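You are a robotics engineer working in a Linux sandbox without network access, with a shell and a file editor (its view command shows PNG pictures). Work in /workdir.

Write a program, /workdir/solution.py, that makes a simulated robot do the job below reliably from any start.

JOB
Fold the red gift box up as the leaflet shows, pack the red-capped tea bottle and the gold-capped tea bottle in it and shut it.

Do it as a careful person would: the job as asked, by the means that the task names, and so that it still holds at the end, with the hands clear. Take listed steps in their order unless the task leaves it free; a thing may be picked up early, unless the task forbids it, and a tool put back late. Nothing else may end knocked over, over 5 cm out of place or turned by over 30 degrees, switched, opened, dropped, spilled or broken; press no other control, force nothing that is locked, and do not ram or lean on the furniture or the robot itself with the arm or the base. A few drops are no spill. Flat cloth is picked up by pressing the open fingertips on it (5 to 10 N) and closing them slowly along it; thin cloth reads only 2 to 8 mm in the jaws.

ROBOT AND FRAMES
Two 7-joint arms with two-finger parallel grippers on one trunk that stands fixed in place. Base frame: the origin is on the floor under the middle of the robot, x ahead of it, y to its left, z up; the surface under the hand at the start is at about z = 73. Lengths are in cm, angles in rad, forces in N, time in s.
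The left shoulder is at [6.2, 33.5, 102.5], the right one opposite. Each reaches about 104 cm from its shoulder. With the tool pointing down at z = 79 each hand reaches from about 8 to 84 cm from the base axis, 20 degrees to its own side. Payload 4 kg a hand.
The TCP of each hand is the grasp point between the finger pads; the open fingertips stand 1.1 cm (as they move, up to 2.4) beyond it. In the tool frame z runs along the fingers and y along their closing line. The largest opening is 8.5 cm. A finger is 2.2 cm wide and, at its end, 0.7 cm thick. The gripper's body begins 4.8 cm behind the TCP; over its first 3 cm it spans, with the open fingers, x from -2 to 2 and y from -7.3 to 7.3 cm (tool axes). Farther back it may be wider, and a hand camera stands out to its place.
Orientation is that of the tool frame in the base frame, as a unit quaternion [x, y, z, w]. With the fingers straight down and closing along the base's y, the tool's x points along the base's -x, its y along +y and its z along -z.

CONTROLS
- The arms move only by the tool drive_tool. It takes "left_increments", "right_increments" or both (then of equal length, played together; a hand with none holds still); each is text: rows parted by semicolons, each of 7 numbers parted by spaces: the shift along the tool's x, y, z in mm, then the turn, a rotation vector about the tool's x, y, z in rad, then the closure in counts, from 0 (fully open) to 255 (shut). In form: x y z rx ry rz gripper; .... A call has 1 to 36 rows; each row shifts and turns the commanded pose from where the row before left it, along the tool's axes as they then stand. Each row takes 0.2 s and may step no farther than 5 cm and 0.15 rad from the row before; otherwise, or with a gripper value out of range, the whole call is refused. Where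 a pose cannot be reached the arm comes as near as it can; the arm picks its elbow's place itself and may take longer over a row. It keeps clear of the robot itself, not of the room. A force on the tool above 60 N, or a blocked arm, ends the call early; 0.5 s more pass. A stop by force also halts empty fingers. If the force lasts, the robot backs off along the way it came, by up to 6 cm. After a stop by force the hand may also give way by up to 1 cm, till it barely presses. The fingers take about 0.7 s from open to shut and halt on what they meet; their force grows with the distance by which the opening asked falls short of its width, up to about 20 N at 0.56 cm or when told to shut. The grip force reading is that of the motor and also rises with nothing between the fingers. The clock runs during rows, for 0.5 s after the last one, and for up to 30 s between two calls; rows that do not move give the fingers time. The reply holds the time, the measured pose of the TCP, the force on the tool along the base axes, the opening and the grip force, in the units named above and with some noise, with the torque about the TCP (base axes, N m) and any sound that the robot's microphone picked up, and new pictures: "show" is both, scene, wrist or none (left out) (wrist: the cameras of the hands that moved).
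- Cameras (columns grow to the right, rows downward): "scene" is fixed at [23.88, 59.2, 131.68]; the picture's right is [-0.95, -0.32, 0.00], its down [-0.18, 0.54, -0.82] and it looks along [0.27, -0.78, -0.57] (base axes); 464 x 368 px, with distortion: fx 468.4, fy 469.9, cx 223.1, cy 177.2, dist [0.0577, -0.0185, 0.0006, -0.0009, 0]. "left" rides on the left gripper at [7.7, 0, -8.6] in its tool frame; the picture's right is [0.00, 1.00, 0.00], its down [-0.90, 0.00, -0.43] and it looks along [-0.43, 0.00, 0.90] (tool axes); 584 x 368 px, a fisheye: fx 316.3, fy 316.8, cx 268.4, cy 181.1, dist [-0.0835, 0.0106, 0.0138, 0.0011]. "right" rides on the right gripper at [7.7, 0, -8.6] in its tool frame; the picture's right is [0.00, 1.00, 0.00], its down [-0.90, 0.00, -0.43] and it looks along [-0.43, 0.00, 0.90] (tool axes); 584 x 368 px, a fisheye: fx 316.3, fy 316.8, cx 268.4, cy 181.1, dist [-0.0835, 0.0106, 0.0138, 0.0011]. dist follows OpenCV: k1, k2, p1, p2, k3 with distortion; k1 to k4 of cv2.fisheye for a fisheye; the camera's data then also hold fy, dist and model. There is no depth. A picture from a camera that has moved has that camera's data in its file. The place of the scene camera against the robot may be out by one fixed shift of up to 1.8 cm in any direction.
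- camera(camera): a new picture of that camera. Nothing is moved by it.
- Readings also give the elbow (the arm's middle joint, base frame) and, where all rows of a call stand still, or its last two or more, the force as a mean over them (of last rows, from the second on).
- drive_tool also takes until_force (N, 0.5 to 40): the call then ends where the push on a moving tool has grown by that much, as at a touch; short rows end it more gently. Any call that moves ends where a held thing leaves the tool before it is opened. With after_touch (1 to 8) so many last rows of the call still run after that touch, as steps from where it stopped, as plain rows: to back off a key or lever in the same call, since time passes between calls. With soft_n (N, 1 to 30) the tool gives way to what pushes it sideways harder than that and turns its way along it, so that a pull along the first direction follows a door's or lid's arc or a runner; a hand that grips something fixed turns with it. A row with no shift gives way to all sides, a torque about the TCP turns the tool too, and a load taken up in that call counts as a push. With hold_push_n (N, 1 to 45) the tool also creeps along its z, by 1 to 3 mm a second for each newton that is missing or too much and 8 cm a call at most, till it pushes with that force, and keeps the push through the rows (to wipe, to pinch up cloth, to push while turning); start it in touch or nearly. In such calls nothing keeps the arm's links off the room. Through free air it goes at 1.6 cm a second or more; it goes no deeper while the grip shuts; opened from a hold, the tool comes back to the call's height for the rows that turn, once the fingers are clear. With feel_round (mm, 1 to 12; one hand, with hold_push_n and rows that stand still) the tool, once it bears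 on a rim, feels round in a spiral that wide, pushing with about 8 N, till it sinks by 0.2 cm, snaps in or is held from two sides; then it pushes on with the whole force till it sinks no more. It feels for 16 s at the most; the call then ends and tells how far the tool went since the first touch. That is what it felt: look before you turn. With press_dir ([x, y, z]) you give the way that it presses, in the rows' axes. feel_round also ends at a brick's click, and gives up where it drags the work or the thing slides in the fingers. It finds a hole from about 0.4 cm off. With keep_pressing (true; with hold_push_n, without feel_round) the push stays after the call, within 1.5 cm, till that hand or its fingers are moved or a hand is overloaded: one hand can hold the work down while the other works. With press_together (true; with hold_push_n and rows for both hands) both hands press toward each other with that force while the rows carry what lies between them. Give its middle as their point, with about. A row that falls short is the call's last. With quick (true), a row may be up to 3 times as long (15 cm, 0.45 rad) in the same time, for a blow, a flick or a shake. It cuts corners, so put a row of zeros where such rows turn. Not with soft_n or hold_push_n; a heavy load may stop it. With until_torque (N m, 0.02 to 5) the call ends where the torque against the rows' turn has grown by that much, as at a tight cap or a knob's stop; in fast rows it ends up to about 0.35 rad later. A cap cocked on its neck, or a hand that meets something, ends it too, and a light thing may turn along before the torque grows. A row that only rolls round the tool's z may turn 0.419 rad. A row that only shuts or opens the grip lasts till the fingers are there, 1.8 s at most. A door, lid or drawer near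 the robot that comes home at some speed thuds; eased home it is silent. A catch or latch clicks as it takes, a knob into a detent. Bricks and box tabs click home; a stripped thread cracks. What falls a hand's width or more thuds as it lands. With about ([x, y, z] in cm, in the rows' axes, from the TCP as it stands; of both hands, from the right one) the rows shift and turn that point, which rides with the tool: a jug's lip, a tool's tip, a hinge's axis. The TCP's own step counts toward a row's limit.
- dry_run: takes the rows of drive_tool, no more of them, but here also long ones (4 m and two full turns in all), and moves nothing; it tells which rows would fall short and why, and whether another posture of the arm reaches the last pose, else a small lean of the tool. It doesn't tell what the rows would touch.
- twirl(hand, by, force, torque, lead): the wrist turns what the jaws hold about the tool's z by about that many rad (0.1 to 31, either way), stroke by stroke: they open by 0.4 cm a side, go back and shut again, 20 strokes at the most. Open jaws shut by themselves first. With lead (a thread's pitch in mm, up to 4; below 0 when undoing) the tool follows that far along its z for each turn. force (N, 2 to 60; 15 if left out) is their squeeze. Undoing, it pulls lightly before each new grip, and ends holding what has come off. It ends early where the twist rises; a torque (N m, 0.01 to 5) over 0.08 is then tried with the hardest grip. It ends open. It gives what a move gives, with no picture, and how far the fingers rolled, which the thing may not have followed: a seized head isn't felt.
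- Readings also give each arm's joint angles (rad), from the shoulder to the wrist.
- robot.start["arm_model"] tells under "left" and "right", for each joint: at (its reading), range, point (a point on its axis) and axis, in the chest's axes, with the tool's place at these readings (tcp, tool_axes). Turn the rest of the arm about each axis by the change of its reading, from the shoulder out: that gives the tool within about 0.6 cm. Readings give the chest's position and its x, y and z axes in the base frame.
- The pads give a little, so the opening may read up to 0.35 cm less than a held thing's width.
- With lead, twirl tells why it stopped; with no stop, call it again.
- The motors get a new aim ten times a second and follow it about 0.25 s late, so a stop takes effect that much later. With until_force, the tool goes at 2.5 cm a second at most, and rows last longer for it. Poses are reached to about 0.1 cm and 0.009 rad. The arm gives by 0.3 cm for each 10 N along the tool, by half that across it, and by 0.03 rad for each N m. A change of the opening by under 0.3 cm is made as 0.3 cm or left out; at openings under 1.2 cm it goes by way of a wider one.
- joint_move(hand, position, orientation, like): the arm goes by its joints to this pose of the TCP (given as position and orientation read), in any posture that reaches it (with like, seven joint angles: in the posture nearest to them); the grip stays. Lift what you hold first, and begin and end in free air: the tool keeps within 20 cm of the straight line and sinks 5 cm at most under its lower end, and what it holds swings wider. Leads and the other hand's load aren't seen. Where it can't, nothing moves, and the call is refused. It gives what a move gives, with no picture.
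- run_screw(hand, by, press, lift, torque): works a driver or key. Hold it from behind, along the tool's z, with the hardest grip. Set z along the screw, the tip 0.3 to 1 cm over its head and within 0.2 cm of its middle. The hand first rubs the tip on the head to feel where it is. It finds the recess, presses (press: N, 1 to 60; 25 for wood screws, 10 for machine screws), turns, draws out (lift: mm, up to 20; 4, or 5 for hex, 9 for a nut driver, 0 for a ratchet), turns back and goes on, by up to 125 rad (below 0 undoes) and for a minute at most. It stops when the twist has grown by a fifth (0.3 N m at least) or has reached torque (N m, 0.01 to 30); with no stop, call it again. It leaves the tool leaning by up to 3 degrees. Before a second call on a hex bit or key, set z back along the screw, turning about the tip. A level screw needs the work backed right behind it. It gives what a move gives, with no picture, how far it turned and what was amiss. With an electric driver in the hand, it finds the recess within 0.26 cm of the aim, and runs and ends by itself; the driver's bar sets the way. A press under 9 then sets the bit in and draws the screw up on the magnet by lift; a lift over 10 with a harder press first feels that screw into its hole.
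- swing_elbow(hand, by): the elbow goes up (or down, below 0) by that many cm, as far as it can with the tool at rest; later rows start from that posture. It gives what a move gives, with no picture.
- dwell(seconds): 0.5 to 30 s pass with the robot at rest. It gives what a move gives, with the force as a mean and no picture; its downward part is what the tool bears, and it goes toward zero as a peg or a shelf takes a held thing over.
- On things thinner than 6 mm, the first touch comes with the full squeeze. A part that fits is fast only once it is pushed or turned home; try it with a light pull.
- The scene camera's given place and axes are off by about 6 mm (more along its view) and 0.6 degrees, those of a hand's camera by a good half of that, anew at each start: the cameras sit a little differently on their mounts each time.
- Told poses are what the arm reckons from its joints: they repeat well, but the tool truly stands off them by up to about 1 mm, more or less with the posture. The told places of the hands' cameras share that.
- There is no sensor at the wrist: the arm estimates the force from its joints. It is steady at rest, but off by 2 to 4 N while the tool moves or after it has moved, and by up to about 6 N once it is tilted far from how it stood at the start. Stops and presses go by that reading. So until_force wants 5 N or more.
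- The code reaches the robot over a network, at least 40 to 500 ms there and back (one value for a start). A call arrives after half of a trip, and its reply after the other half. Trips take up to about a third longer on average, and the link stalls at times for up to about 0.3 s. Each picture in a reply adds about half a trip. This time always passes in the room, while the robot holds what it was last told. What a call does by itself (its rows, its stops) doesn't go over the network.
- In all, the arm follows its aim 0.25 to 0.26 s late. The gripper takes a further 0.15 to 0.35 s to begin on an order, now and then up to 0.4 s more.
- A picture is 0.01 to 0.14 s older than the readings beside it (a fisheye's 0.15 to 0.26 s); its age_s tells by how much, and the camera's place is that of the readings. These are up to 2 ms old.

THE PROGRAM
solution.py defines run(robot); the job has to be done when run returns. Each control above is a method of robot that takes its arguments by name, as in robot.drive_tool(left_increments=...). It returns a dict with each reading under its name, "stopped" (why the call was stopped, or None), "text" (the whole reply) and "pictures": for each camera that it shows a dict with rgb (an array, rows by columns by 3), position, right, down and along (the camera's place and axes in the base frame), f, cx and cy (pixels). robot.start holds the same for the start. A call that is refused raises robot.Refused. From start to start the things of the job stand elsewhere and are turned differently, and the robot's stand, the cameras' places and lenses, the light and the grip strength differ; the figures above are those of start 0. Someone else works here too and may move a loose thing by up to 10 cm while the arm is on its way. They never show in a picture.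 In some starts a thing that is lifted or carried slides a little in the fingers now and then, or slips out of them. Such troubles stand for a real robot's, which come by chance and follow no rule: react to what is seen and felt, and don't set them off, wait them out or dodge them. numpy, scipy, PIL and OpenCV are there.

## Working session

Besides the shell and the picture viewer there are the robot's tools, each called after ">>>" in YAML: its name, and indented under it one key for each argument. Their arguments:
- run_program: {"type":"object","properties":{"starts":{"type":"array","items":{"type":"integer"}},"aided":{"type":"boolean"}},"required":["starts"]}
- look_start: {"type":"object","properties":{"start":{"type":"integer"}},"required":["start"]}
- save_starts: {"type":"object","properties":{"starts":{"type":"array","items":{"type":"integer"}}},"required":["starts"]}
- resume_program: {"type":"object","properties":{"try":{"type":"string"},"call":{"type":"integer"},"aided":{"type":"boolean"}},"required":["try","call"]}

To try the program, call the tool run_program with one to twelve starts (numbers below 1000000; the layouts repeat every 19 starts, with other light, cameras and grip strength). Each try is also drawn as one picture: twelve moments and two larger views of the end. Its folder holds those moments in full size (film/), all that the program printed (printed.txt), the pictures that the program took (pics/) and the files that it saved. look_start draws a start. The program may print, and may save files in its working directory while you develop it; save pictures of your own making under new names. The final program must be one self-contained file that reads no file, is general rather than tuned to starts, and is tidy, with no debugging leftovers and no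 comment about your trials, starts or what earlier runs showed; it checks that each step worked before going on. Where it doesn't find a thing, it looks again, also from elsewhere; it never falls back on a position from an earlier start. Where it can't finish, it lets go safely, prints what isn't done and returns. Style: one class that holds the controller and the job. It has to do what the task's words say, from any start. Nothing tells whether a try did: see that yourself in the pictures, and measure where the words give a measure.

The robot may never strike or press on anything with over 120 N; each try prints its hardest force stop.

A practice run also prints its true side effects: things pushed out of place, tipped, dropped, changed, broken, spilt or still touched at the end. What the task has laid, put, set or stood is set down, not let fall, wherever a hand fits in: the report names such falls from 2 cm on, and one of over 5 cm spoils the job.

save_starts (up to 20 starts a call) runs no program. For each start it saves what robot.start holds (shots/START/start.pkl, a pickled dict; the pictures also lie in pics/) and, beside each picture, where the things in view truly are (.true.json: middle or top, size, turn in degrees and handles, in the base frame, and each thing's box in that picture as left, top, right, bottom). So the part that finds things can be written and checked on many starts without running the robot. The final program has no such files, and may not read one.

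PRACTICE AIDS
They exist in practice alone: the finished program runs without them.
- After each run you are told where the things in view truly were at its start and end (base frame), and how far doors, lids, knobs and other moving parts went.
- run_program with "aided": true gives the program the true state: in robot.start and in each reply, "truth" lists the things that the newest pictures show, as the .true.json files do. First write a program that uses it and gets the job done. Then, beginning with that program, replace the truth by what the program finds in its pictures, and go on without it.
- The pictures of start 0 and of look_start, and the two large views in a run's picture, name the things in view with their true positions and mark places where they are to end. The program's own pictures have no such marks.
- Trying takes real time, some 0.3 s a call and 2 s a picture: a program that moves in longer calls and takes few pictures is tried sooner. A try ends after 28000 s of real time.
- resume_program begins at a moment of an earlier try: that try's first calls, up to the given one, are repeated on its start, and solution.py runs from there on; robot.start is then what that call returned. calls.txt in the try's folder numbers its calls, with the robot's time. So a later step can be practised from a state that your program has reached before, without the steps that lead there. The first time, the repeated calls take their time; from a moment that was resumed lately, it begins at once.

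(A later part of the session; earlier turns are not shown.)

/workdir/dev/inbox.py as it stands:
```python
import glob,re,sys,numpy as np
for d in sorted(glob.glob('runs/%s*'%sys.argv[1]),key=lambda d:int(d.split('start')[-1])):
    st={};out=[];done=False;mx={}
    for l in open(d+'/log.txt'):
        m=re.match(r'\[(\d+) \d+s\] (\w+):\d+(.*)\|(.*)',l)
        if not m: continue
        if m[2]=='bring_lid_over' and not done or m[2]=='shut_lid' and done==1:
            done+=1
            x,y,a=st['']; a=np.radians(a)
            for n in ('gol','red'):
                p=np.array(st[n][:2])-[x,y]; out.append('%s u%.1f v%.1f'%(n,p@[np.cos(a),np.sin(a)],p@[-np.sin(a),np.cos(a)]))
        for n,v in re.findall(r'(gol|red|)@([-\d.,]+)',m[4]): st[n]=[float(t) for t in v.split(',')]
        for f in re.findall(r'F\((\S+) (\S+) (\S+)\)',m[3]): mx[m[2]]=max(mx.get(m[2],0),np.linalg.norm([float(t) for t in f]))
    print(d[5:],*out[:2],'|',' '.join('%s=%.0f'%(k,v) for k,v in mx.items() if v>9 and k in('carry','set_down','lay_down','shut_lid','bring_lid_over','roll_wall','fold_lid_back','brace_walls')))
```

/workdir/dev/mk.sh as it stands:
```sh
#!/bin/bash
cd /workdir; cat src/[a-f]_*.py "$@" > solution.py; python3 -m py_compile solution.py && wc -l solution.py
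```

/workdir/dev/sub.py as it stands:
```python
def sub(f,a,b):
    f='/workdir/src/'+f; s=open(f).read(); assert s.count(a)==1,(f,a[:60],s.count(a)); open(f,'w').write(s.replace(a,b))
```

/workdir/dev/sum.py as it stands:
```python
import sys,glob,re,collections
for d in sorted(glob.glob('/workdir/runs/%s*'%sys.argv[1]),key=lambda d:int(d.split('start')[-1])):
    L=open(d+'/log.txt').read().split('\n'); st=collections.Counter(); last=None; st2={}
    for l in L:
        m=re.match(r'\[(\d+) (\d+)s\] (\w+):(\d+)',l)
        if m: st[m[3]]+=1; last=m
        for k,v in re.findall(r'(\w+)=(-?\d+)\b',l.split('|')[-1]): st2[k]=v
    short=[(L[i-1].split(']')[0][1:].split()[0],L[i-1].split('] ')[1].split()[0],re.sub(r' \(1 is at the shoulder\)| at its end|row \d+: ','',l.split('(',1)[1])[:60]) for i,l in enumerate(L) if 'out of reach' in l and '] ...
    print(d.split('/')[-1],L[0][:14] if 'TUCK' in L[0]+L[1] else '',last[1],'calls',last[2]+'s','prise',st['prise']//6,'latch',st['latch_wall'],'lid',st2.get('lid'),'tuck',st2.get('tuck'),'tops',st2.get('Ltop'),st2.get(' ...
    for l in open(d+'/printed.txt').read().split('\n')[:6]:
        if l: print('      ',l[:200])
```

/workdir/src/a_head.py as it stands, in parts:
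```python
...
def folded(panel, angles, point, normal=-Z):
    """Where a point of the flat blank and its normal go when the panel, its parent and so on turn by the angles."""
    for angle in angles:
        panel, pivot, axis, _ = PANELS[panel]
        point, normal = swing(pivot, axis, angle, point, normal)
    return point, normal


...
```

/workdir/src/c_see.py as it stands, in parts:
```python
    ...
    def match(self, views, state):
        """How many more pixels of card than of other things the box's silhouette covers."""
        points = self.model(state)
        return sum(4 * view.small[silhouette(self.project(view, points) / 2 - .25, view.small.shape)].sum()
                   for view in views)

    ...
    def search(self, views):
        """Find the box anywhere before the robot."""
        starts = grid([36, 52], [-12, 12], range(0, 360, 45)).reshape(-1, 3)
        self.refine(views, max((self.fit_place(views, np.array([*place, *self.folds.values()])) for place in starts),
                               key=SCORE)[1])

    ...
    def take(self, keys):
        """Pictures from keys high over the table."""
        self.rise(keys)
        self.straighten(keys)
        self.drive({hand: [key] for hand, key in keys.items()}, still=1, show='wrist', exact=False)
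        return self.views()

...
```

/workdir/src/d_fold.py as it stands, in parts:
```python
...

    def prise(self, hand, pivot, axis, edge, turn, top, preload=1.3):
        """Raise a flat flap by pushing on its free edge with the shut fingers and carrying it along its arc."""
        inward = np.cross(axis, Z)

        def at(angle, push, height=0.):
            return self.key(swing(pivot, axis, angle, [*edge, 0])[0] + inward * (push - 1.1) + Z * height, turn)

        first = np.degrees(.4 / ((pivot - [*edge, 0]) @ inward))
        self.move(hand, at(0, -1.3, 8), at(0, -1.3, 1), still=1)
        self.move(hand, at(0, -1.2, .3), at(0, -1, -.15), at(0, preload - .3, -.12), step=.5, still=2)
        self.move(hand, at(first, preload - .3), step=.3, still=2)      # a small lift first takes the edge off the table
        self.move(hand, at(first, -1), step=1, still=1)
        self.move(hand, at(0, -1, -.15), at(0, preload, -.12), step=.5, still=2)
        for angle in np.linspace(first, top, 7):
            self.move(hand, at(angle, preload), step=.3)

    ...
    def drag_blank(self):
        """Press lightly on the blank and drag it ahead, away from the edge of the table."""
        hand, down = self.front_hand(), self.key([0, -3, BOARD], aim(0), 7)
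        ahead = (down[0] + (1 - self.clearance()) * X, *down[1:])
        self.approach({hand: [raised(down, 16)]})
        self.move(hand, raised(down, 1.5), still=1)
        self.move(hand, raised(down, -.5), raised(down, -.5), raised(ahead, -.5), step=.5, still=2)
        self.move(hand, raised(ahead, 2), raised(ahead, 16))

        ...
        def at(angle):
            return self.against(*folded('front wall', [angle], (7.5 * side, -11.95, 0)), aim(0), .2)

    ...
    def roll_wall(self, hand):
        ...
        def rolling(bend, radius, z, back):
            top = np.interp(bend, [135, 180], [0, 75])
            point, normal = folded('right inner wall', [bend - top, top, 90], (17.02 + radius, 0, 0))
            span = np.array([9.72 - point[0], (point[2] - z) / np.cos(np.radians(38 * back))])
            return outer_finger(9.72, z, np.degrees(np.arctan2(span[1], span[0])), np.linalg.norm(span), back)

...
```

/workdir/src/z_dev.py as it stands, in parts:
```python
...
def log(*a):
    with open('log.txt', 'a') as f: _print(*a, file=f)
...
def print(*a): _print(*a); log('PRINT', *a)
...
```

```bash
cd /workdir && rm -rf dev/src_090 && cp -r src dev/src_090 && python3 dev/sum.py 090 | grep -v "The box is" | cut -c1-200; python3 dev/inbox.py 090 | cut -c1-160; for d in runs/090_*; do echo -n "${d#runs/090_} "; grep "V box" $d/log.txt | grep -o "\b\(fwall\|bwall\|Lwing\|Rwing\|tuck\|lid\|bottom\)=[-0-9]*([-0-9]*)" | tr '\n' ' ' | cut -c1-230; echo; done | grep .
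```

```text
090_start3  476 calls 1312s prise 6 latch 49 lid 88 tuck 87 tops 88 90 short 0 []
090_start4  472 calls 1151s prise 6 latch 47 lid 84 tuck 86 tops 90 88 short 0 []
090_start5  470 calls 1120s prise 6 latch 45 lid 91 tuck 88 tops 93 90 short 0 []
090_start6  463 calls 1138s prise 6 latch 30 lid 87 tuck 85 tops 93 89 short 0 []
090_start7  461 calls 1144s prise 6 latch 28 lid 88 tuck 84 tops 88 90 short 0 []
090_start10  463 calls 1148s prise 6 latch 37 lid 88 tuck 83 tops 89 91 short 0 []
090_start12  469 calls 1226s prise 6 latch 43 lid 88 tuck 88 tops 88 88 short 0 []
090_start14  471 calls 1196s prise 6 latch 45 lid 90 tuck 88 tops 94 87 short 0 []
090_start21  456 calls 1163s prise 6 latch 30 lid 88 tuck 84 tops 92 90 short 0 []
090_start104  460 calls 1134s prise 6 latch 27 lid 88 tuck 83 tops 88 88 short 0 []
090_start813  452 calls 1091s prise 6 latch 27 lid 88 tuck 88 tops 87 86 short 0 []
090_start873  478 calls 1129s prise 6 latch 45 lid 88 tuck 82 tops 87 90 short 0 []
090_start3 gol u0.1 v-3.3 red u0.2 v3.1 | brace_walls=20 roll_wall=24 bring_lid_over=17
090_start4 gol u0.1 v-2.8 red u0.1 v3.3 | brace_walls=18 roll_wall=20 bring_lid_over=16
090_start5 gol u0.3 v-2.9 red u0.1 v2.8 | brace_walls=22 roll_wall=25 bring_lid_over=20
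090_start6 gol u0.1 v-2.4 red u0.2 v3.2 | brace_walls=20 roll_wall=23 bring_lid_over=17
090_start7 gol u0.1 v-2.5 red u-0.1 v3.3 | brace_walls=20 roll_wall=22 bring_lid_over=18
090_start10 gol u0.3 v-2.3 red u0.2 v3.4 | brace_walls=22 roll_wall=25 bring_lid_over=23
090_start12 gol u0.0 v-3.1 red u-0.0 v3.3 | brace_walls=20 roll_wall=24 bring_lid_over=18
090_start14 gol u0.1 v-3.1 red u0.2 v3.2 | brace_walls=25 roll_wall=28 bring_lid_over=23
090_start21 gol u0.2 v-3.0 red u0.1 v3.5 | brace_walls=21 roll_wall=23 bring_lid_over=18
090_start104 gol u0.4 v-2.4 red u0.4 v3.1 | brace_walls=18 roll_wall=26 bring_lid_over=16
090_start813 gol u0.2 v-2.1 red u0.3 v3.5 | brace_walls=22 roll_wall=26 bring_lid_over=19
090_start873 gol u0.3 v-2.7 red u0.2 v3.0 | brace_walls=21 roll_wall=24 bring_lid_over=19
start10 fwall=80(79) bottom=-4(-4) bwall=42(42) bwall=75(74) Lwing=89(86) Rwing=87(85) lid=-63(-62) tuck=87(84) lid=8(9) tuck=83(84) lid=88(91) tuck=83(89) 
start104 fwall=79(77) bottom=-4(-4) bwall=42(42) bwall=75(74) Lwing=90(85) Rwing=90(87) lid=-62(-62) tuck=86(83) lid=8(9) tuck=82(83) lid=88(91) tuck=83(89) 
start12 fwall=80(78) bottom=-4(-4) bwall=42(42) bwall=76(74) Lwing=88(85) Rwing=88(86) lid=-62(-62) tuck=84(83) lid=8(9) tuck=81(83) lid=88(91) tuck=88(89) 
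start14 fwall=82(80) bottom=-4(-4) bwall=42(42) bwall=76(74) Lwing=91(84) Rwing=89(87) lid=-62(-60) tuck=82(82) lid=8(9) tuck=80(82) lid=90(91) tuck=88(89) 
start21 fwall=80(78) bottom=-4(-4) bwall=42(42) bwall=75(74) Lwing=85(84) Rwing=88(86) lid=-62(-62) tuck=85(84) lid=8(9) tuck=82(84) lid=88(91) tuck=84(89) 
start3 fwall=81(78) bottom=-4(-4) bwall=42(42) bwall=76(74) Lwing=91(87) Rwing=91(87) lid=-61(-61) tuck=85(83) lid=8(9) tuck=82(83) lid=88(91) tuck=87(89) 
start4 fwall=80(79) bottom=-4(-4) bwall=42(41) bwall=75(74) Lwing=93(88) Rwing=91(88) lid=-63(-61) tuck=87(84) lid=8(9) tuck=82(84) lid=84(91) tuck=86(89) 
start5 fwall=80(78) bottom=-4(-4) bwall=41(41) bwall=76(74) Lwing=89(84) Rwing=89(86) lid=-62(-61) tuck=85(83) lid=8(9) tuck=81(83) lid=91(91) tuck=88(89) Lwing=74(89) 
start6 fwall=80(78) bottom=-4(-4) bwall=42(41) bwall=76(74) Lwing=88(85) Rwing=89(87) lid=-62(-62) tuck=86(84) lid=8(9) tuck=82(84) lid=87(91) tuck=85(89) 
start7 fwall=80(78) bottom=-2(-2) bwall=42(41) bwall=75(74) Lwing=87(85) Rwing=88(86) lid=-59(-62) tuck=119(84) tuck=122(84) tuck=121(84) tuck=122(84) tuck=121(84) tuck=121(84) tuck=119(84) lid=8(9) tuck=82(84) lid=88(91) tuck=84(89) 
start813 fwall=80(78) bottom=-4(-4) bwall=41(41) bwall=75(74) Lwing=89(86) Rwing=88(86) lid=-62(-62) tuck=87(84) lid=8(9) tuck=83(84) lid=88(91) tuck=88(89) 
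start873 fwall=79(78) bottom=-4(-4) bwall=41(41) bwall=75(74) Lwing=91(86) Rwing=91(88) lid=-63(-62) tuck=86(84) lid=8(9) tuck=82(84) lid=88(91) tuck=82(89) 
```

```bash
cd /workdir && cat > dev/latch.py <<'E'
import sys,glob,re
for pat in sys.argv[1:]:
  for d in sorted(glob.glob('/workdir/runs/%s*'%pat),key=lambda d:int(d.split('start')[-1])):
    L=open(d+'/log.txt').read().split('\n'); st={}; out=[]; first=None; cur=None
    for l in L:
        m=re.match(r'\[(\d+) (\d+)s\] (\w+):(\d+) ?([LR])?',l)
        if m:
            for k,v in re.findall(r'(\w+)=(-?\d+)\b',l.split('|')[-1]): st[k]=v
        if m and m[3]=='latch_wall':
            first=first or int(m[4]); k=int(m[4])-first
            if k==0 and prev!=0: h=m[5]; cur=[h,int(m[1]),st[h+'top'],0,'',0]; out.append(cur)
            if k==3: cur[3]=st[h+'top']; cur[5]=re.search(r'F\(\S+ \S+ (\S+)\)',l)[1]+'N u'+re.search(r'[LR]\(-?(\S+)',l)[1]+' o'+re.search(r' o(\S+)',l)[1]
            prev=k
        elif m: prev=None
        if 'heard' in l and cur: cur[4]+='c'*l.count('click')
    print(d.split('start')[-1],' | '.join('%s#%d %s>%s%s %s'%tuple(c) for c in out))
E
python3 dev/latch.py 090 077
```

```text
3 R#218 52>69 52N u9.3 o1.08 | R#228 60>87cc 48N u9.1 o1.08 | L#307 51>70 52N u9.3 o1.12 | L#316 62>81cc 24N u9.2 o1.00
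4 R#218 52>69 52N u9.1 o1.16 | R#228 62>80cc 41N u9.1 o1.08 | L#303 52>69 50N u9.3 o1.05 | L#312 63>88cc 36N u9.3 o1.00
5 R#218 50>69 52N u9.2 o1.05 | R#228 63>90cc 46N u9.1 o1.07 | L#303 51>69 52N u9.2 o1.05 | L#312 61>80cc 21N u9.3 o1.00
6 R#226 52>79cc 52N u9.3 o1.01 | L#303 53>82cc 38N u9.3 o1.01
7 R#226 52>75cc 56N u9.1 o1.00 | L#302 52>81cc 35N u9.3 o0.96
10 R#218 51>91cc 48N u9.2 o0.92 | L#297 52>69 53N u9.1 o1.04 | L#305 61>81cc 25N u9.2 o1.01
12 R#219 51>69 52N u9.2 o1.08 | R#228 65>87cc 34N u9.1 o1.05 | L#301 50>70 52N u9.2 o1.11 | L#310 62>80cc 23N u9.3 o0.96
14 R#219 52>65 50N u9.5 o0.96 | R#228 63>80cc 51N u9.1 o0.96 | L#304 52>64 48N u9.2 o0.93 | L#311 62>86cc 37N u9.3 o0.96
21 R#219 52>92cc 47N u9.1 o0.97 | L#296 50>80cc 32N u9.3 o0.99
104 R#226 51>86cc 44N u9.4 o0.99 | L#301 49>83cc 22N u9.4 o0.95
813 R#218 51>86cc 44N u9.3 o0.99 | L#293 50>81cc 35N u9.3 o0.97
873 R#226 52>69 52N u9.3 o1.08 | R#236 60>90cc 47N u9.1 o1.08 | L#312 52>69 49N u9.3 o1.04 | L#320 60>80cc 22N u9.3 o1.00
753 R#283 52>69 49N u9.3 o1.03 | R#292 63>85cc 48N u9.1 o1.08 | L#365 51>81cc 38N u9.2 o0.97
773 R#283 53>69 50N u9.3 o1.05 | R#293 63>88cc 38N u9.3 o1.05 | L#364 50>69 50N u9.4 o1.05 | L#372 61>86cc 37N u9.3 o1.05
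793 R#286 50>92cc 45N u9.3 o0.95 | L#360 54>84cc 34N u9.2 o0.95
813 R#284 52>89cc 45N u9.2 o0.97 | L#357 51>86cc 36N u9.4 o0.97
833 R#284 52>86cc 45N u9.5 o0.99 | L#356 55>81cc 45N u9.5 o0.99
853 R#284 52>79cc 51N u9.1 o1.04 | L#360 51>70 52N u9.3 o1.12 | L#369 61>84cc 25N u9.2 o1.00
873 R#292 52>69 52N u9.2 o1.16 | R#302 62>80cc 44N u9.1 o1.04 | L#374 51>70 49N u9.3 o1.12 | L#382 63>91cc 43N u9.2 o1.04
893 R#291 51>92cc 44N u9.1 o0.96 | L#365 53>70 51N u9.3 o1.07 | L#373 62>80cc 25N u9.3 o0.96
913 R#284 50>82cc 46N u9.4 o1.00 | L#356 55>63 50N u9.3 o0.92 | L#363 64>82cc 23N u9.3 o0.96
935 R#283 52>80cc 48N u9.2 o0.96 | L#355 52>92cc 42N u8.9 o0.96
955 R#283 49>90cc 47N u9.3 o0.96 | L#358 51>69 51N u9.3 o1.09 | L#366 63>87cc 36N u9.1 o1.85
978 R#292 50>80cc 43N u9.4 o0.96 | L#363 55>81cc 47N u9.4 o0.99
```

```bash
cd /workdir && ls pics | head -20; ls /tmp/*.png 2>/dev/null | head -20; ls runs/090_start7/pics | wc -l; ls runs/090_start7/film
```

```text
a.png
lay.png
leaf.png
m.png
m1.png
m2.png
m_left.png
m_right.png
s.png
/tmp/a.png
224
00_0s.png
01_48s.png
02_97s.png
03_122s.png
04_173s.png
05_262s.png
06_372s.png
07_518s.png
08_717s.png
09_842s.png
10_989s.png
11_1144s.png
```

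View /workdir/pics/leaf.png

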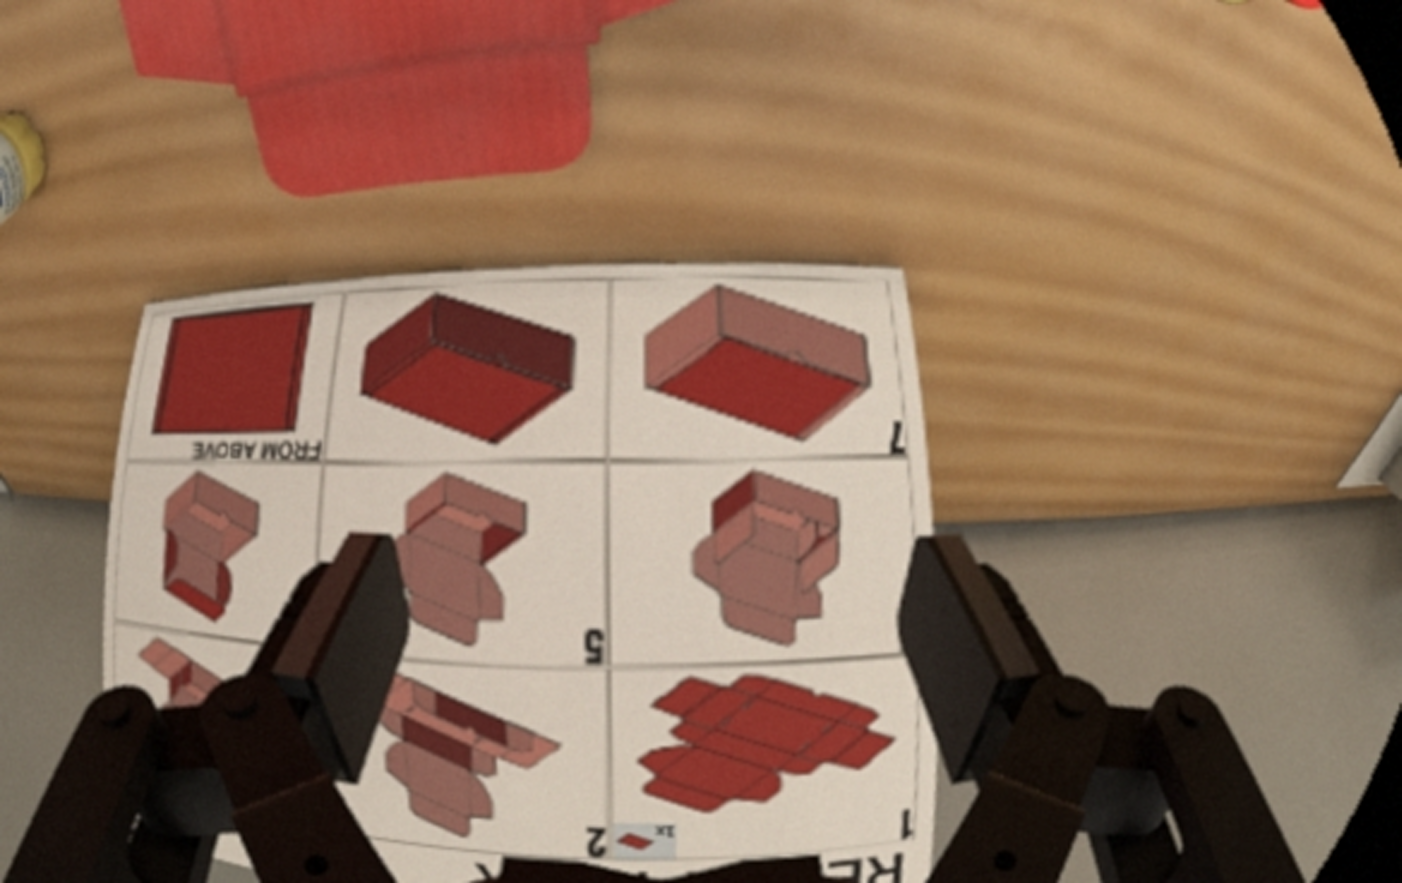

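```bash
cd /workdir && python3 - <<'E'
import sys,re; sys.path.insert(0,'dev')
from sub import sub
s=open('src/d_fold.py').read()
if 'preload' in s:
    sub('d_fold.py',"def prise(self, hand, pivot, axis, edge, turn, top, preload=1.3):","def prise(self, hand, pivot, axis, edge, turn, top):")
    sub('d_fold.py',"at(0, preload - .3, -.12)","at(0, 1, -.12)")
    sub('d_fold.py',"at(first, preload - .3), step=.3, still=2)      # a small","at(first, 1), step=.3, still=2)         # a small")
    sub('d_fold.py',"at(0, preload, -.12)","at(0, 1.3, -.12)")
    sub('d_fold.py',"at(angle, preload)","at(angle, 1.3)")
E
dev/mk.sh; awk 'length>120{print FILENAME": "FNR": "length}' solution.py; python3 -m pyflakes solution.py 2>&1 | head; python3 -m pycodestyle --max-line-length=120 solution.py 2>&1 | head
python3 - <<'E'
import ast,re,collections
src=open('/workdir/solution.py').read(); t=ast.parse(src)
names=collections.Counter(re.findall(r'\w+',src))
for n in ast.walk(t):
    if isinstance(n,ast.FunctionDef):
        if names[n.name]<2: print('unused def',n.name)
        used={x.id for x in ast.walk(n) if isinstance(x,ast.Name) and isinstance(x.ctx,ast.Load)}
        for a in n.args.args:
            if a.arg not in used: print('unused arg',n.name,a.arg)
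        for x in ast.walk(n):
            if isinstance(x,ast.Name) and isinstance(x.ctx,ast.Store) and x.id not in used and x.id!='_': print('unused var',n.name,x.id)
for n in t.body:
    if isinstance(n,ast.Assign):
        for x in ast.walk(n.targets[0]):
            if isinstance(x,ast.Name) and names[x.id]<2: print('unused const',x.id)
E
grep -n "#" solution.py | cut -c1-150 | sed 's/  */ /g' | awk -F'#' '{print $2}' | paste -sd'|' ; wc -c solution.py; cat dev/smoke.py | head -30
```

```text
1249 solution.py
python3.13: No module named pyflakes
python3.13: No module named pycodestyle
unused def __init__
unused var roll_wall normal
unused var rolling normal
 each hand works the end of the box that has its name| the card has to stay ahead of the robot's platform| elbow up, wrist not flipped| in the tool frame| a bottle is carried this high over the table, and over a wall| holds the blank down from the right, clear of the lid's swing| x, y and yaw of the box frame| shift and turn of each camera on its mount| x, y, tilt and heading of each| free room round each cell of the table| x of the table's edge and of the leaflet's stand| ------------------------------------------------------------------ the arms| card that springs off a finger counts as that, too| ------------------------------------------------------------------ pictures| ------------------------------------------------------------------ finding the box| ------------------------------------------------------------------ finding the table and the bottles| ------------------------------------------------------------------ looking| ------------------------------------------------------------------ creasing the blank| a small lift first takes the edge off the table| at the back, the hand keeps wide of the wing| ------------------------------------------------------------------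 locking the ends| ------------------------------------------------------------------ the lid| the lid gives a little| ------------------------------------------------------------------ the bottles| it has slid down, and its dragged foot trails behind| ------------------------------------------------------------------ the job
66026 solution.py
"""syntax and reach smoke test against a kinematic stand-in that claims every step works"""
import sys,os,pickle,traceback,json; sys.path.insert(0,'/workdir/dev'); os.chdir('/tmp/smoke')
if os.path.exists('log.txt'): os.remove('log.txt')
exec(open('/workdir/solution.py').read())
from kin import Arm
from lay import things
class Kin:
    class Refused(Exception): pass
    def __init__(s,n):
        st=pickle.load(open('/workdir/shots/%d/start.pkl'%n,'rb')); s.th=things(n); s.job=None
        s.arm={h:Arm(st,h) for h in SIDE}; s.q={h:np.array(st[h+'_joint angles']) for h in SIDE}; s.g={h:0 for h in SIDE}
        s.cmd={h:(np.array(st[h+'_position']),Rotation.from_quat(st[h+'_orientation']).as_matrix()) for h in SIDE}; s.t=0; s.start=s.reply()
    def reply(s,text=''):
        names=[f.name for f in traceback.extract_stack()]; T=s.th
        def put(k,v): T['red gift box '+k]={'name':'red gift box '+k,'now':v}
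        for fn,d in dict(fold_front_wall={'front wall':75},crease_tuck={'tuck':78},fold_back_wall={'back wall':68},fold_lid_back={'lid':-68},bring_lid_over={'lid':15},shut_lid={'lid':90}).items():
            if fn in names: [put(k,v) for k,v in d.items()]
        f=sys._getframe()
        while f:
            d=dict(crease_wing={' wing':93},fold_ears={' back ear':88,' front ear':88},raise_inner_wall={' inner wall':59},raise_outer_wall={' inner wall':92,' outer wall':42},latch_wall={' inner wall':90,' outer wall':90,' wall top':90}).get(f.f_code.co_name,{})
            if f.f_code.co_name!='at' or 1:
                for k,v in d.items():
                    if f.f_code.co_name=='fold_ears' and 'off' not in f.f_locals: continue
                    put(f.f_locals['hand']+k,v)
            if f.f_code.co_name=='slide_box' and 'places' in f.f_locals and f.f_locals['self'].place is f.f_locals['places'][-1]:
                p=f.f_locals['target']; T['red gift box']={**T['red gift box'],'centre':[p[0],p[1],73],'yaw':p[2]}
            if f.f_code.co_name=='drag_blank' and 'ahead' in f.f_locals: T['red gift box']={**T['red gift box'],'centre':list(f.f_locals['ahead'][0]-f.f_locals['down'][0]+[*f.f_locals['self'].place[:2],73])} if f.f_lineno>f.f_code.co_firstlineno+5 else T['red gift box']
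            if f.f_code.co_name=='carry' and 'passed' in f.f_locals:
                n=f.f_locals['name']+'-capped tea bottle'; T[n]={**T[n],'centre':[*f.f_locals['route'][-1][0][:2],80]}
            if f.f_code.co_name=='lay_down':
```

```bash
cd /workdir && grep -l "has moved\|not as it was seen\|left the tool" runs/*/printed.txt | sed 's/runs.//; s/.printed.txt//' | tr '\n' ' '; echo; cat runs/0[5-7]*/printed.txt | grep -v "^The box is" | cut -c1-110 | sort | uniq -c | sort -rn | head -20
```

```text
055_start11 057_start0 065_start673 077_start813 077_start873 088_start104 088_start12 088_start14 088_start21 088_start3 088_start4 088_start5 088_start813 088_start873 
     28 While trying to fold the back wall up: a pose was out of reach.
     14 Traceback (most recent call last):
     14   File "<frozen runpy>", line 88, in _run_code
     14   File "<frozen runpy>", line 203, in _run_module_as_main
     12 KeyError: 'left_orientation'
     12   File "solution.py", line 601, in watch
     12   File "solution.py", line 389, in fingertips
     12   File "solution.py", line 373, in views
     12   File "solution.py", line 252, in pose
     12   File "solution.py", line 1303, in run
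     12   File "solution.py", line 1287, in views
     12   File "solution.py", line 1214, in run
     12   File "solution.py", line 1201, in pack_bottles
     12   File "solution.py", line 1197, in pack
     12   File "solution.py", line 1190, in step
     12   File "solution.py", line 1132, in attempt
     12   File "solution.py", line 1080, in stand_in_box
     12   File "solution.py", line 1064, in carry
```

```bash
cd /workdir && python3 - <<'E'
import sys; sys.path.insert(0,'dev')
from sub import sub
sub('d_fold.py',"point, normal = folded('right inner wall', [bend - top, top, 90], (17.02 + radius, 0, 0))","point = folded('right inner wall', [bend - top, top, 90], (17.02 + radius, 0, 0))[0]")
import glob,re,numpy as np,os
for d in sorted(glob.glob('runs/*')):
    if not os.path.exists(d+'/log.txt'): continue
    last={}; ev=[]
    for l in open(d+'/log.txt'):
        m=re.match(r'\[(\d+) (\d+)s\] (\w+):',l)
        if not m: continue
        for n,x,y in re.findall(r'(red|gol|)@(-?[\d.]+),(-?[\d.]+)',l):
            p=np.array([float(x),float(y)])
            if n in last and np.linalg.norm(p-last[n])>2 and m[3] in('rise','straighten','hover','approach') and int(m[1])<60: ev.append('%s#%s:%s %.0f'%(n or 'box',m[1],m[3],np.linalg.norm(p-last[n])))
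            last[n]=p
    if ev: print(d[5:],ev[:3])
E
head -3 runs/055_start11/printed.txt runs/057_start0/printed.txt runs/065_start673/printed.txt | cut -c1-160; grep -c hover: runs/07[0-9]_*/log.txt runs/06[0-9]_*/log.txt runs/09*/log.txt | awk -F: '{print $2}' | sort | uniq -c
```

```text
==> runs/055_start11/printed.txt <==
While trying to lock the right end: the box has moved.
While trying to lock the right end: a pose was out of reach.
While trying to lock the right end: a pose was out of reach.

==> runs/057_start0/printed.txt <==
None [ 31.87 -11.99  74.63] [-3.2  5.9 25.7] ['clock: 11.2']
None [ 31.88 -12.01  74.67] [-3.3  5.3 24.9] ['clock: 14.6', 'right hand out of reach, approached as far as the arm can: row 6 (row 6: joint 4, 6, 7 at its end 
None [ 31.88 -12.01  74.67] [-3.3  5.4 24.9] ['clock: 16.2']

==> runs/065_start673/printed.txt <==
While trying to pack the red-capped bottle: stopped in row 4 (left hand): the held thing left the tool; the commanded pose is now the measured one.
The box is folded up, packed with both bottles and shut.
      9 0
      1 10
     22 2
      2 3
     10 4
      1 5
     34 6
      3 7
      1 8
```

```bash
cd /workdir && dev/mk.sh && grep -n "open(\|pickle\|truth" solution.py; tail -5 solution.py; ls runs | sed 's/.*start//' | sort -n | uniq | tail -3; cp solution.py dev/final_v1.py; md5sum solution.py
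```

```text
1249 solution.py
        print('The box is folded up, packed with both bottles and shut.')


def run(robot):
    GiftBoxPacker(robot).run()
935
955
978
101ccb31f4b0fb95bc1564a3a778838b  solution.py
```

>>> run_program:
  starts: [1001,1002,1003,1004,1005,1006,1007,1008,1009,1010,1011,1012]
  aided: false

```text
start 1001: the program ran to its end; ended at 1263 s after 470 calls; force stops 0; side effects: none; picture: runs/091_start1001/film.png
truly, at the start (base frame, cm): red gift box middle [51.6, -1.8, 73.1], turned -124.0 degrees; red-capped tea bottle middle [73.8, 23.2, 80.3], turned -74.0 degrees; red gift box inside top [51.9, -2.0, 73.3], turned -124.0 degrees; gold-capped tea bottle middle [68.3, -30.6, 80.3], turned 96.0 degrees; red tasting sign middle [47.0, 57.0, 77.4], turned -90.0 degrees; tap collar middle [41.8, 65.0, 74.5], turned -90.0 degrees; tap button middle [41.5, 58.7, 74.8], turned -90.0 degrees; drying board middle [44.0, 65.5, 74.2], turned -90.0 degrees; tap plunger middle [41.8, 76.5, 76.7], turned -90.0 degrees; ice tube middle [56.0, 56.5, 76.3], turned -90.0 degrees; gold bottle cap middle [68.3, -30.6, 87.2], turned 96.0 degrees; dispenser lid middle [63.5, 71.5, 74.6], turned -90.0 degrees; ice tube cap middle [64.5, 56.5, 73.8], turned -90.0 degrees; red gift box right inner wall middle [40.3, -18.6, 73.1], turned to 0.0 degrees (shut 90.0, open 0.0); red gift box right back ear middle [53.0, -17.5, 73.1], turned to 0.0 degrees (shut 90.0, open 0.0); red gift box right wall top middle [42.3, -15.6, 73.1], turned to 0.0 degrees (shut 90.0, open 0.0)
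truly, at the end (base frame, cm): red gift box left wall top middle [50.9, 9.0, 79.8], turned to 92.9 degrees (shut 90.0, open 0.0); red gift box right wall top middle [50.5, -9.6, 79.9], turned to 88.0 degrees (shut 90.0, open 0.0); red gift box left lid wing middle [50.8, 8.2, 77.1], turned to 89.1 degrees (shut 90.0, open 0.0); red gift box left outer wall middle [50.9, 9.3, 76.5], turned to 89.6 degrees (shut 90.0, open 0.0); red gift box right lid wing middle [50.5, -8.8, 77.1], turned to 89.1 degrees (shut 90.0, open 0.0); red gift box left inner wall middle [50.8, 8.6, 76.5], turned to 86.5 degrees (shut 90.0, open 0.0); red gift box right outer wall middle [50.5, -10.0, 76.5], turned to 89.6 degrees (shut 90.0, open 0.0); red gift box right inner wall middle [50.5, -9.2, 76.6], turned to 91.4 degrees (shut 90.0, open 0.0); red gift box lid middle [50.7, -0.3, 79.6], turned to 90.9 degrees (shut 90.0, open 0.0); red gift box front wall middle [43.9, -0.2, 76.5], turned to 89.3 degrees (shut 90.0, open 0.0); red gift box back wall middle [57.3, -0.5, 76.5], turned to 91.1 degrees (shut 90.0, open 0.0)
truly, parts that move: red gift box right inner wall turns from 90 (shut) to 0 (open) degrees: 0 at the start, 0 to 154.7 on the way, 91.4 at the end; red gift box right back ear turns from 90 (shut) to 0 (open) degrees: 0 at the start, -0.4 to 146.5 on the way, 89.6 at the end; red gift box right wall top turns from 90 (shut) to 0 (open) degrees: 0 at the start, 0 to 89.5 on the way, 88 at the end; red gift box right outer wall turns from 90 (shut) to 0 (open) degrees: 0 at the start, -0.1 to 90.5 on the way, 89.6 at the end; red gift box right lid wing turns from 90 (shut) to 0 (open) degrees: 0 at the start, -3.2 to 148.8 on the way, 89.1 at the end; red gift box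 left front ear turns from 90 (shut) to 0 (open) degrees: -0 at the start, -0.2 to 151.5 on the way, 89.6 at the end; red gift box front wall turns from 90 (shut) to 0 (open) degrees: 0 at the start, 0 to 134.2 on the way, 89.3 at the end; red gift box left outer wall turns from 90 (shut) to 0 (open) degrees: 0 at the start, -0.1 to 90.5 on the way, 89.6 at the end
The box is folded up, packed with both bottles and shut.

start 1002: the program ran to its end; ended at 1161 s after 465 calls; force stops 0; side effects: none; picture: runs/091_start1002/film.png
truly, at the start (base frame, cm): red gift box middle [49.0, 5.0, 73.1], turned 148.0 degrees; red-capped tea bottle middle [53.8, 32.3, 80.3], turned -15.0 degrees; red gift box inside top [48.8, 4.6, 73.3], turned 148.0 degrees; gold-capped tea bottle middle [36.7, -30.5, 80.3], turned -108.0 degrees; red bottle cap middle [53.8, 32.3, 87.2], turned -15.0 degrees; gold bottle cap middle [36.7, -30.5, 87.2], turned -108.0 degrees; red gift box left lid wing middle [47.6, -17.9, 73.1], turned to 0.0 degrees (shut 90.0, open 0.0); red gift box lid middle [38.3, -11.9, 73.1], turned to 0.0 degrees (shut 90.0, open 0.0); red gift box back wall middle [43.6, -3.5, 73.1], turned to -0.0 degrees (shut 90.0, open 0.0); red gift box left back ear middle [54.1, -10.0, 73.1], turned to 0.0 degrees (shut 90.0, open 0.0); red gift box tuck flap middle [33.2, -19.9, 73.1], turned to -0.0 degrees (shut 90.0, open 0.0); red gift box right front ear middle [44.0, 20.0, 73.1], turned to -0.0 degrees (shut 90.0, open 0.0); red gift box right lid wing middle [29.0, -6.0, 73.1], turned to 0.0 degrees (shut 90.0, open 0.0); red gift box front wall middle [54.4, 13.4, 73.1], turned to 0.0 degrees (shut 90.0, open 0.0); red gift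 box right outer wall middle [38.1, 12.0, 73.1], turned to 0.0 degrees (shut 90.0, open 0.0); red gift box right back ear middle [33.3, 3.2, 73.1], turned to 0.0 degrees (shut 90.0, open 0.0)
truly, at the end (base frame, cm): red gift box middle [50.6, -0.5, 73.1], turned -92.0 degrees; red gift box left wall top middle [50.9, 8.8, 79.9], turned to 88.3 degrees (shut 90.0, open 0.0); red gift box right wall top middle [50.4, -9.8, 79.9], turned to 86.6 degrees (shut 90.0, open 0.0); red gift box left lid wing middle [50.9, 8.1, 77.1], turned to 89.1 degrees (shut 90.0, open 0.0); red gift box left outer wall middle [50.9, 9.2, 76.5], turned to 89.6 degrees (shut 90.0, open 0.0); red gift box left inner wall middle [50.9, 8.5, 76.6], turned to 91.1 degrees (shut 90.0, open 0.0); red gift box right lid wing middle [50.4, -9.0, 77.1], turned to 89.1 degrees (shut 90.0, open 0.0); red gift box right outer wall middle [50.4, -10.1, 76.5], turned to 89.6 degrees (shut 90.0, open 0.0); red gift box right inner wall middle [50.4, -9.4, 76.6], turned to 92.7 degrees (shut 90.0, open 0.0); red gift box lid middle [50.7, -0.5, 79.6], turned to 90.9 degrees (shut 90.0, open 0.0); red gift box front wall middle [43.9, -0.3, 76.5], turned to 89.2 degrees (shut 90.0, open 0.0); red gift box back wall middle [57.3, -0.7, 76.5], turned to 91.1 degrees (shut 90.0, open 0.0); gift box leaflet middle [84.1, 0.0, 86.3], turned -90.0 degrees
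truly, parts that move: red gift box left lid wing turns from 90 (shut) to 0 (open) degrees: 0 at the start, 0 to 145.9 on the way, 89.1 at the end; red gift box lid turns from 90 (shut) to 0 (open) degrees: 0 at the start, -107.7 to 90.9 on the way, 90.9 at the end; red gift box back wall turns from 90 (shut) to 0 (open) degrees: -0 at the start, -0 to 134 on the way, 91.1 at the end; red gift box left back ear turns from 90 (shut) to 0 (open) degrees: 0 at the start, 0 to 150.9 on the way, 89.6 at the end; red gift box tuck flap turns from 90 (shut) to 0 (open) degrees: -0 at the start, -0.2 to 141.6 on the way, 88.8 at the end; red gift box right front ear turns from 90 (shut) to 0 (open) degrees: -0 at the start, -5.5 to 149.3 on the way, 89.6 at the end; red gift box right lid wing turns from 90 (shut) to 0 (open) degrees: 0 at the start, -2.9 to 147.9 on the way, 89.1 at the end; red gift box front wall turns from 90 (shut) to 0 (open) degrees: 0 at the start, 0 to 137.6 on the way, 89.2 at the end
The box is folded up, packed with both bottles and shut.

start 1003: the program ran to its end; ended at 95 s after 47 calls; force stops 0; side effects: none; picture: runs/091_start1003/film.png
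truly, at the start (base frame, cm): red gift box middle [49.3, -1.0, 73.1], turned -120.0 degrees; red-capped tea bottle middle [52.1, 32.2, 80.3], turned 71.0 degrees; red gift box inside top [49.7, -1.2, 73.3], turned -120.0 degrees; gold-capped tea bottle middle [56.6, -32.2, 80.3], turned 78.0 degrees; red bottle cap middle [52.1, 32.2, 87.2], turned 71.0 degrees; gold bottle cap middle [56.6, -32.2, 87.2], turned 78.0 degrees; red gift box right back ear middle [51.7, -16.7, 73.1], turned to 0.0 degrees (shut 90.0, open 0.0); red gift box right lid wing middle [61.1, -20.7, 73.1], turned to 0.0 degrees (shut 90.0, open 0.0); red gift box right outer wall middle [42.8, -12.2, 73.1], turned to 0.0 degrees (shut 90.0, open 0.0); red gift box right wall top middle [40.9, -15.4, 73.1], turned to 0.0 degrees (shut 90.0, open 0.0); red gift box right inner wall middle [39.1, -18.5, 73.1], turned to 0.0 degrees (shut 90.0, open 0.0); red gift box back wall middle [58.0, -6.1, 73.1], turned to -0.0 degrees (shut 90.0, open 0.0); red gift box left front ear middle [47.0, 14.6, 73.1], turned to -0.0 degrees (shut 90.0, open 0.0); red gift box lid middle [66.6, -11.1, 73.1], turned to -0.0 degrees (shut 90.0, open 0.0); red gift box left inner wall middle [59.6, 16.5, 73.1], turned to 0.0 degrees (shut 90.0, open 0.0); red gift box left wall top middle [57.8, 13.4, 73.1], turned to 0.0 degrees (shut 90.0, open 0.0)
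truly, at the end (base frame, cm): red gift box middle [49.3, -1.0, 73.1], turned -120.0 degrees; red-capped tea bottle middle [52.1, 32.2, 80.3], turned 71.0 degrees; red gift box inside top [49.7, -1.2, 73.3], turned -120.0 degrees; gold-capped tea bottle middle [56.6, -32.2, 80.3], turned 78.0 degrees; gold bottle cap middle [56.6, -32.2, 87.2], turned 78.0 degrees; red bottle cap middle [52.1, 32.2, 87.2], turned 71.0 degrees; red gift box right lid wing middle [61.1, -20.7, 73.1], turned to 0.0 degrees (shut 90.0, open 0.0); red gift box left inner wall middle [59.6, 16.5, 73.1], turned to 0.0 degrees (shut 90.0, open 0.0); red gift box left wall top middle [57.8, 13.4, 73.1], turned to 0.0 degrees (shut 90.0, open 0.0); red gift box left outer wall middle [55.9, 10.2, 73.1], turned to 0.0 degrees (shut 90.0, open 0.0); red gift box left front ear middle [47.0, 14.6, 73.1], turned to -0.0 degrees (shut 90.0, open 0.0); red gift box tuck flap middle [74.8, -15.9, 73.1], turned to -0.0 degrees (shut 90.0, open 0.0); red gift box lid middle [66.6, -11.1, 73.1], turned to -0.0 degrees (shut 90.0, open 0.0); red gift box right back ear middle [51.7, -16.7, 73.1], turned to 0.0 degrees (shut 90.0, open 0.0); red gift box left back ear middle [64.1, 4.6, 73.1], turned to 0.0 degrees (shut 90.0, open 0.0); red gift box back wall middle [58.0, -6.1, 73.1], turned to -0.0 degrees (shut 90.0, open 0.0)
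truly, parts that move: red gift box right back ear turns from 90 (shut) to 0 (open) degrees: 0 at the start, 0 to 0 on the way, 0 at the end; red gift box right lid wing turns from 90 (shut) to 0 (open) degrees: 0 at the start, 0 to 0 on the way, 0 at the end; red gift box right outer wall turns from 90 (shut) to 0 (open) degrees: 0 at the start, 0 to 0 on the way, 0 at the end; red gift box right wall top turns from 90 (shut) to 0 (open) degrees: 0 at the start, 0 to 0 on the way, 0 at the end; red gift box right inner wall turns from 90 (shut) to 0 (open) degrees: 0 at the start, 0 to 0 on the way, 0 at the end; red gift box back wall turns from 90 (shut) to 0 (open) degrees: -0 at the start, -0 to -0 on the way, -0 at the end; red gift box left front ear turns from 90 (shut) to 0 (open) degrees: -0 at the start, -0 to -0 on the way, -0 at the end; red gift box lid turns from 90 (shut) to 0 (open) degrees: -0 at the start, -0 to -0 on the way, -0 at the end
Stopped: the box is not found in the shape that it should have. Not done: find the things, make room, fold the box up, pack the bottles, shut the box.

start 1004: the program ran to its end; ended at 1267 s after 463 calls; force stops 0; side effects: none; picture: runs/091_start1004/film.png
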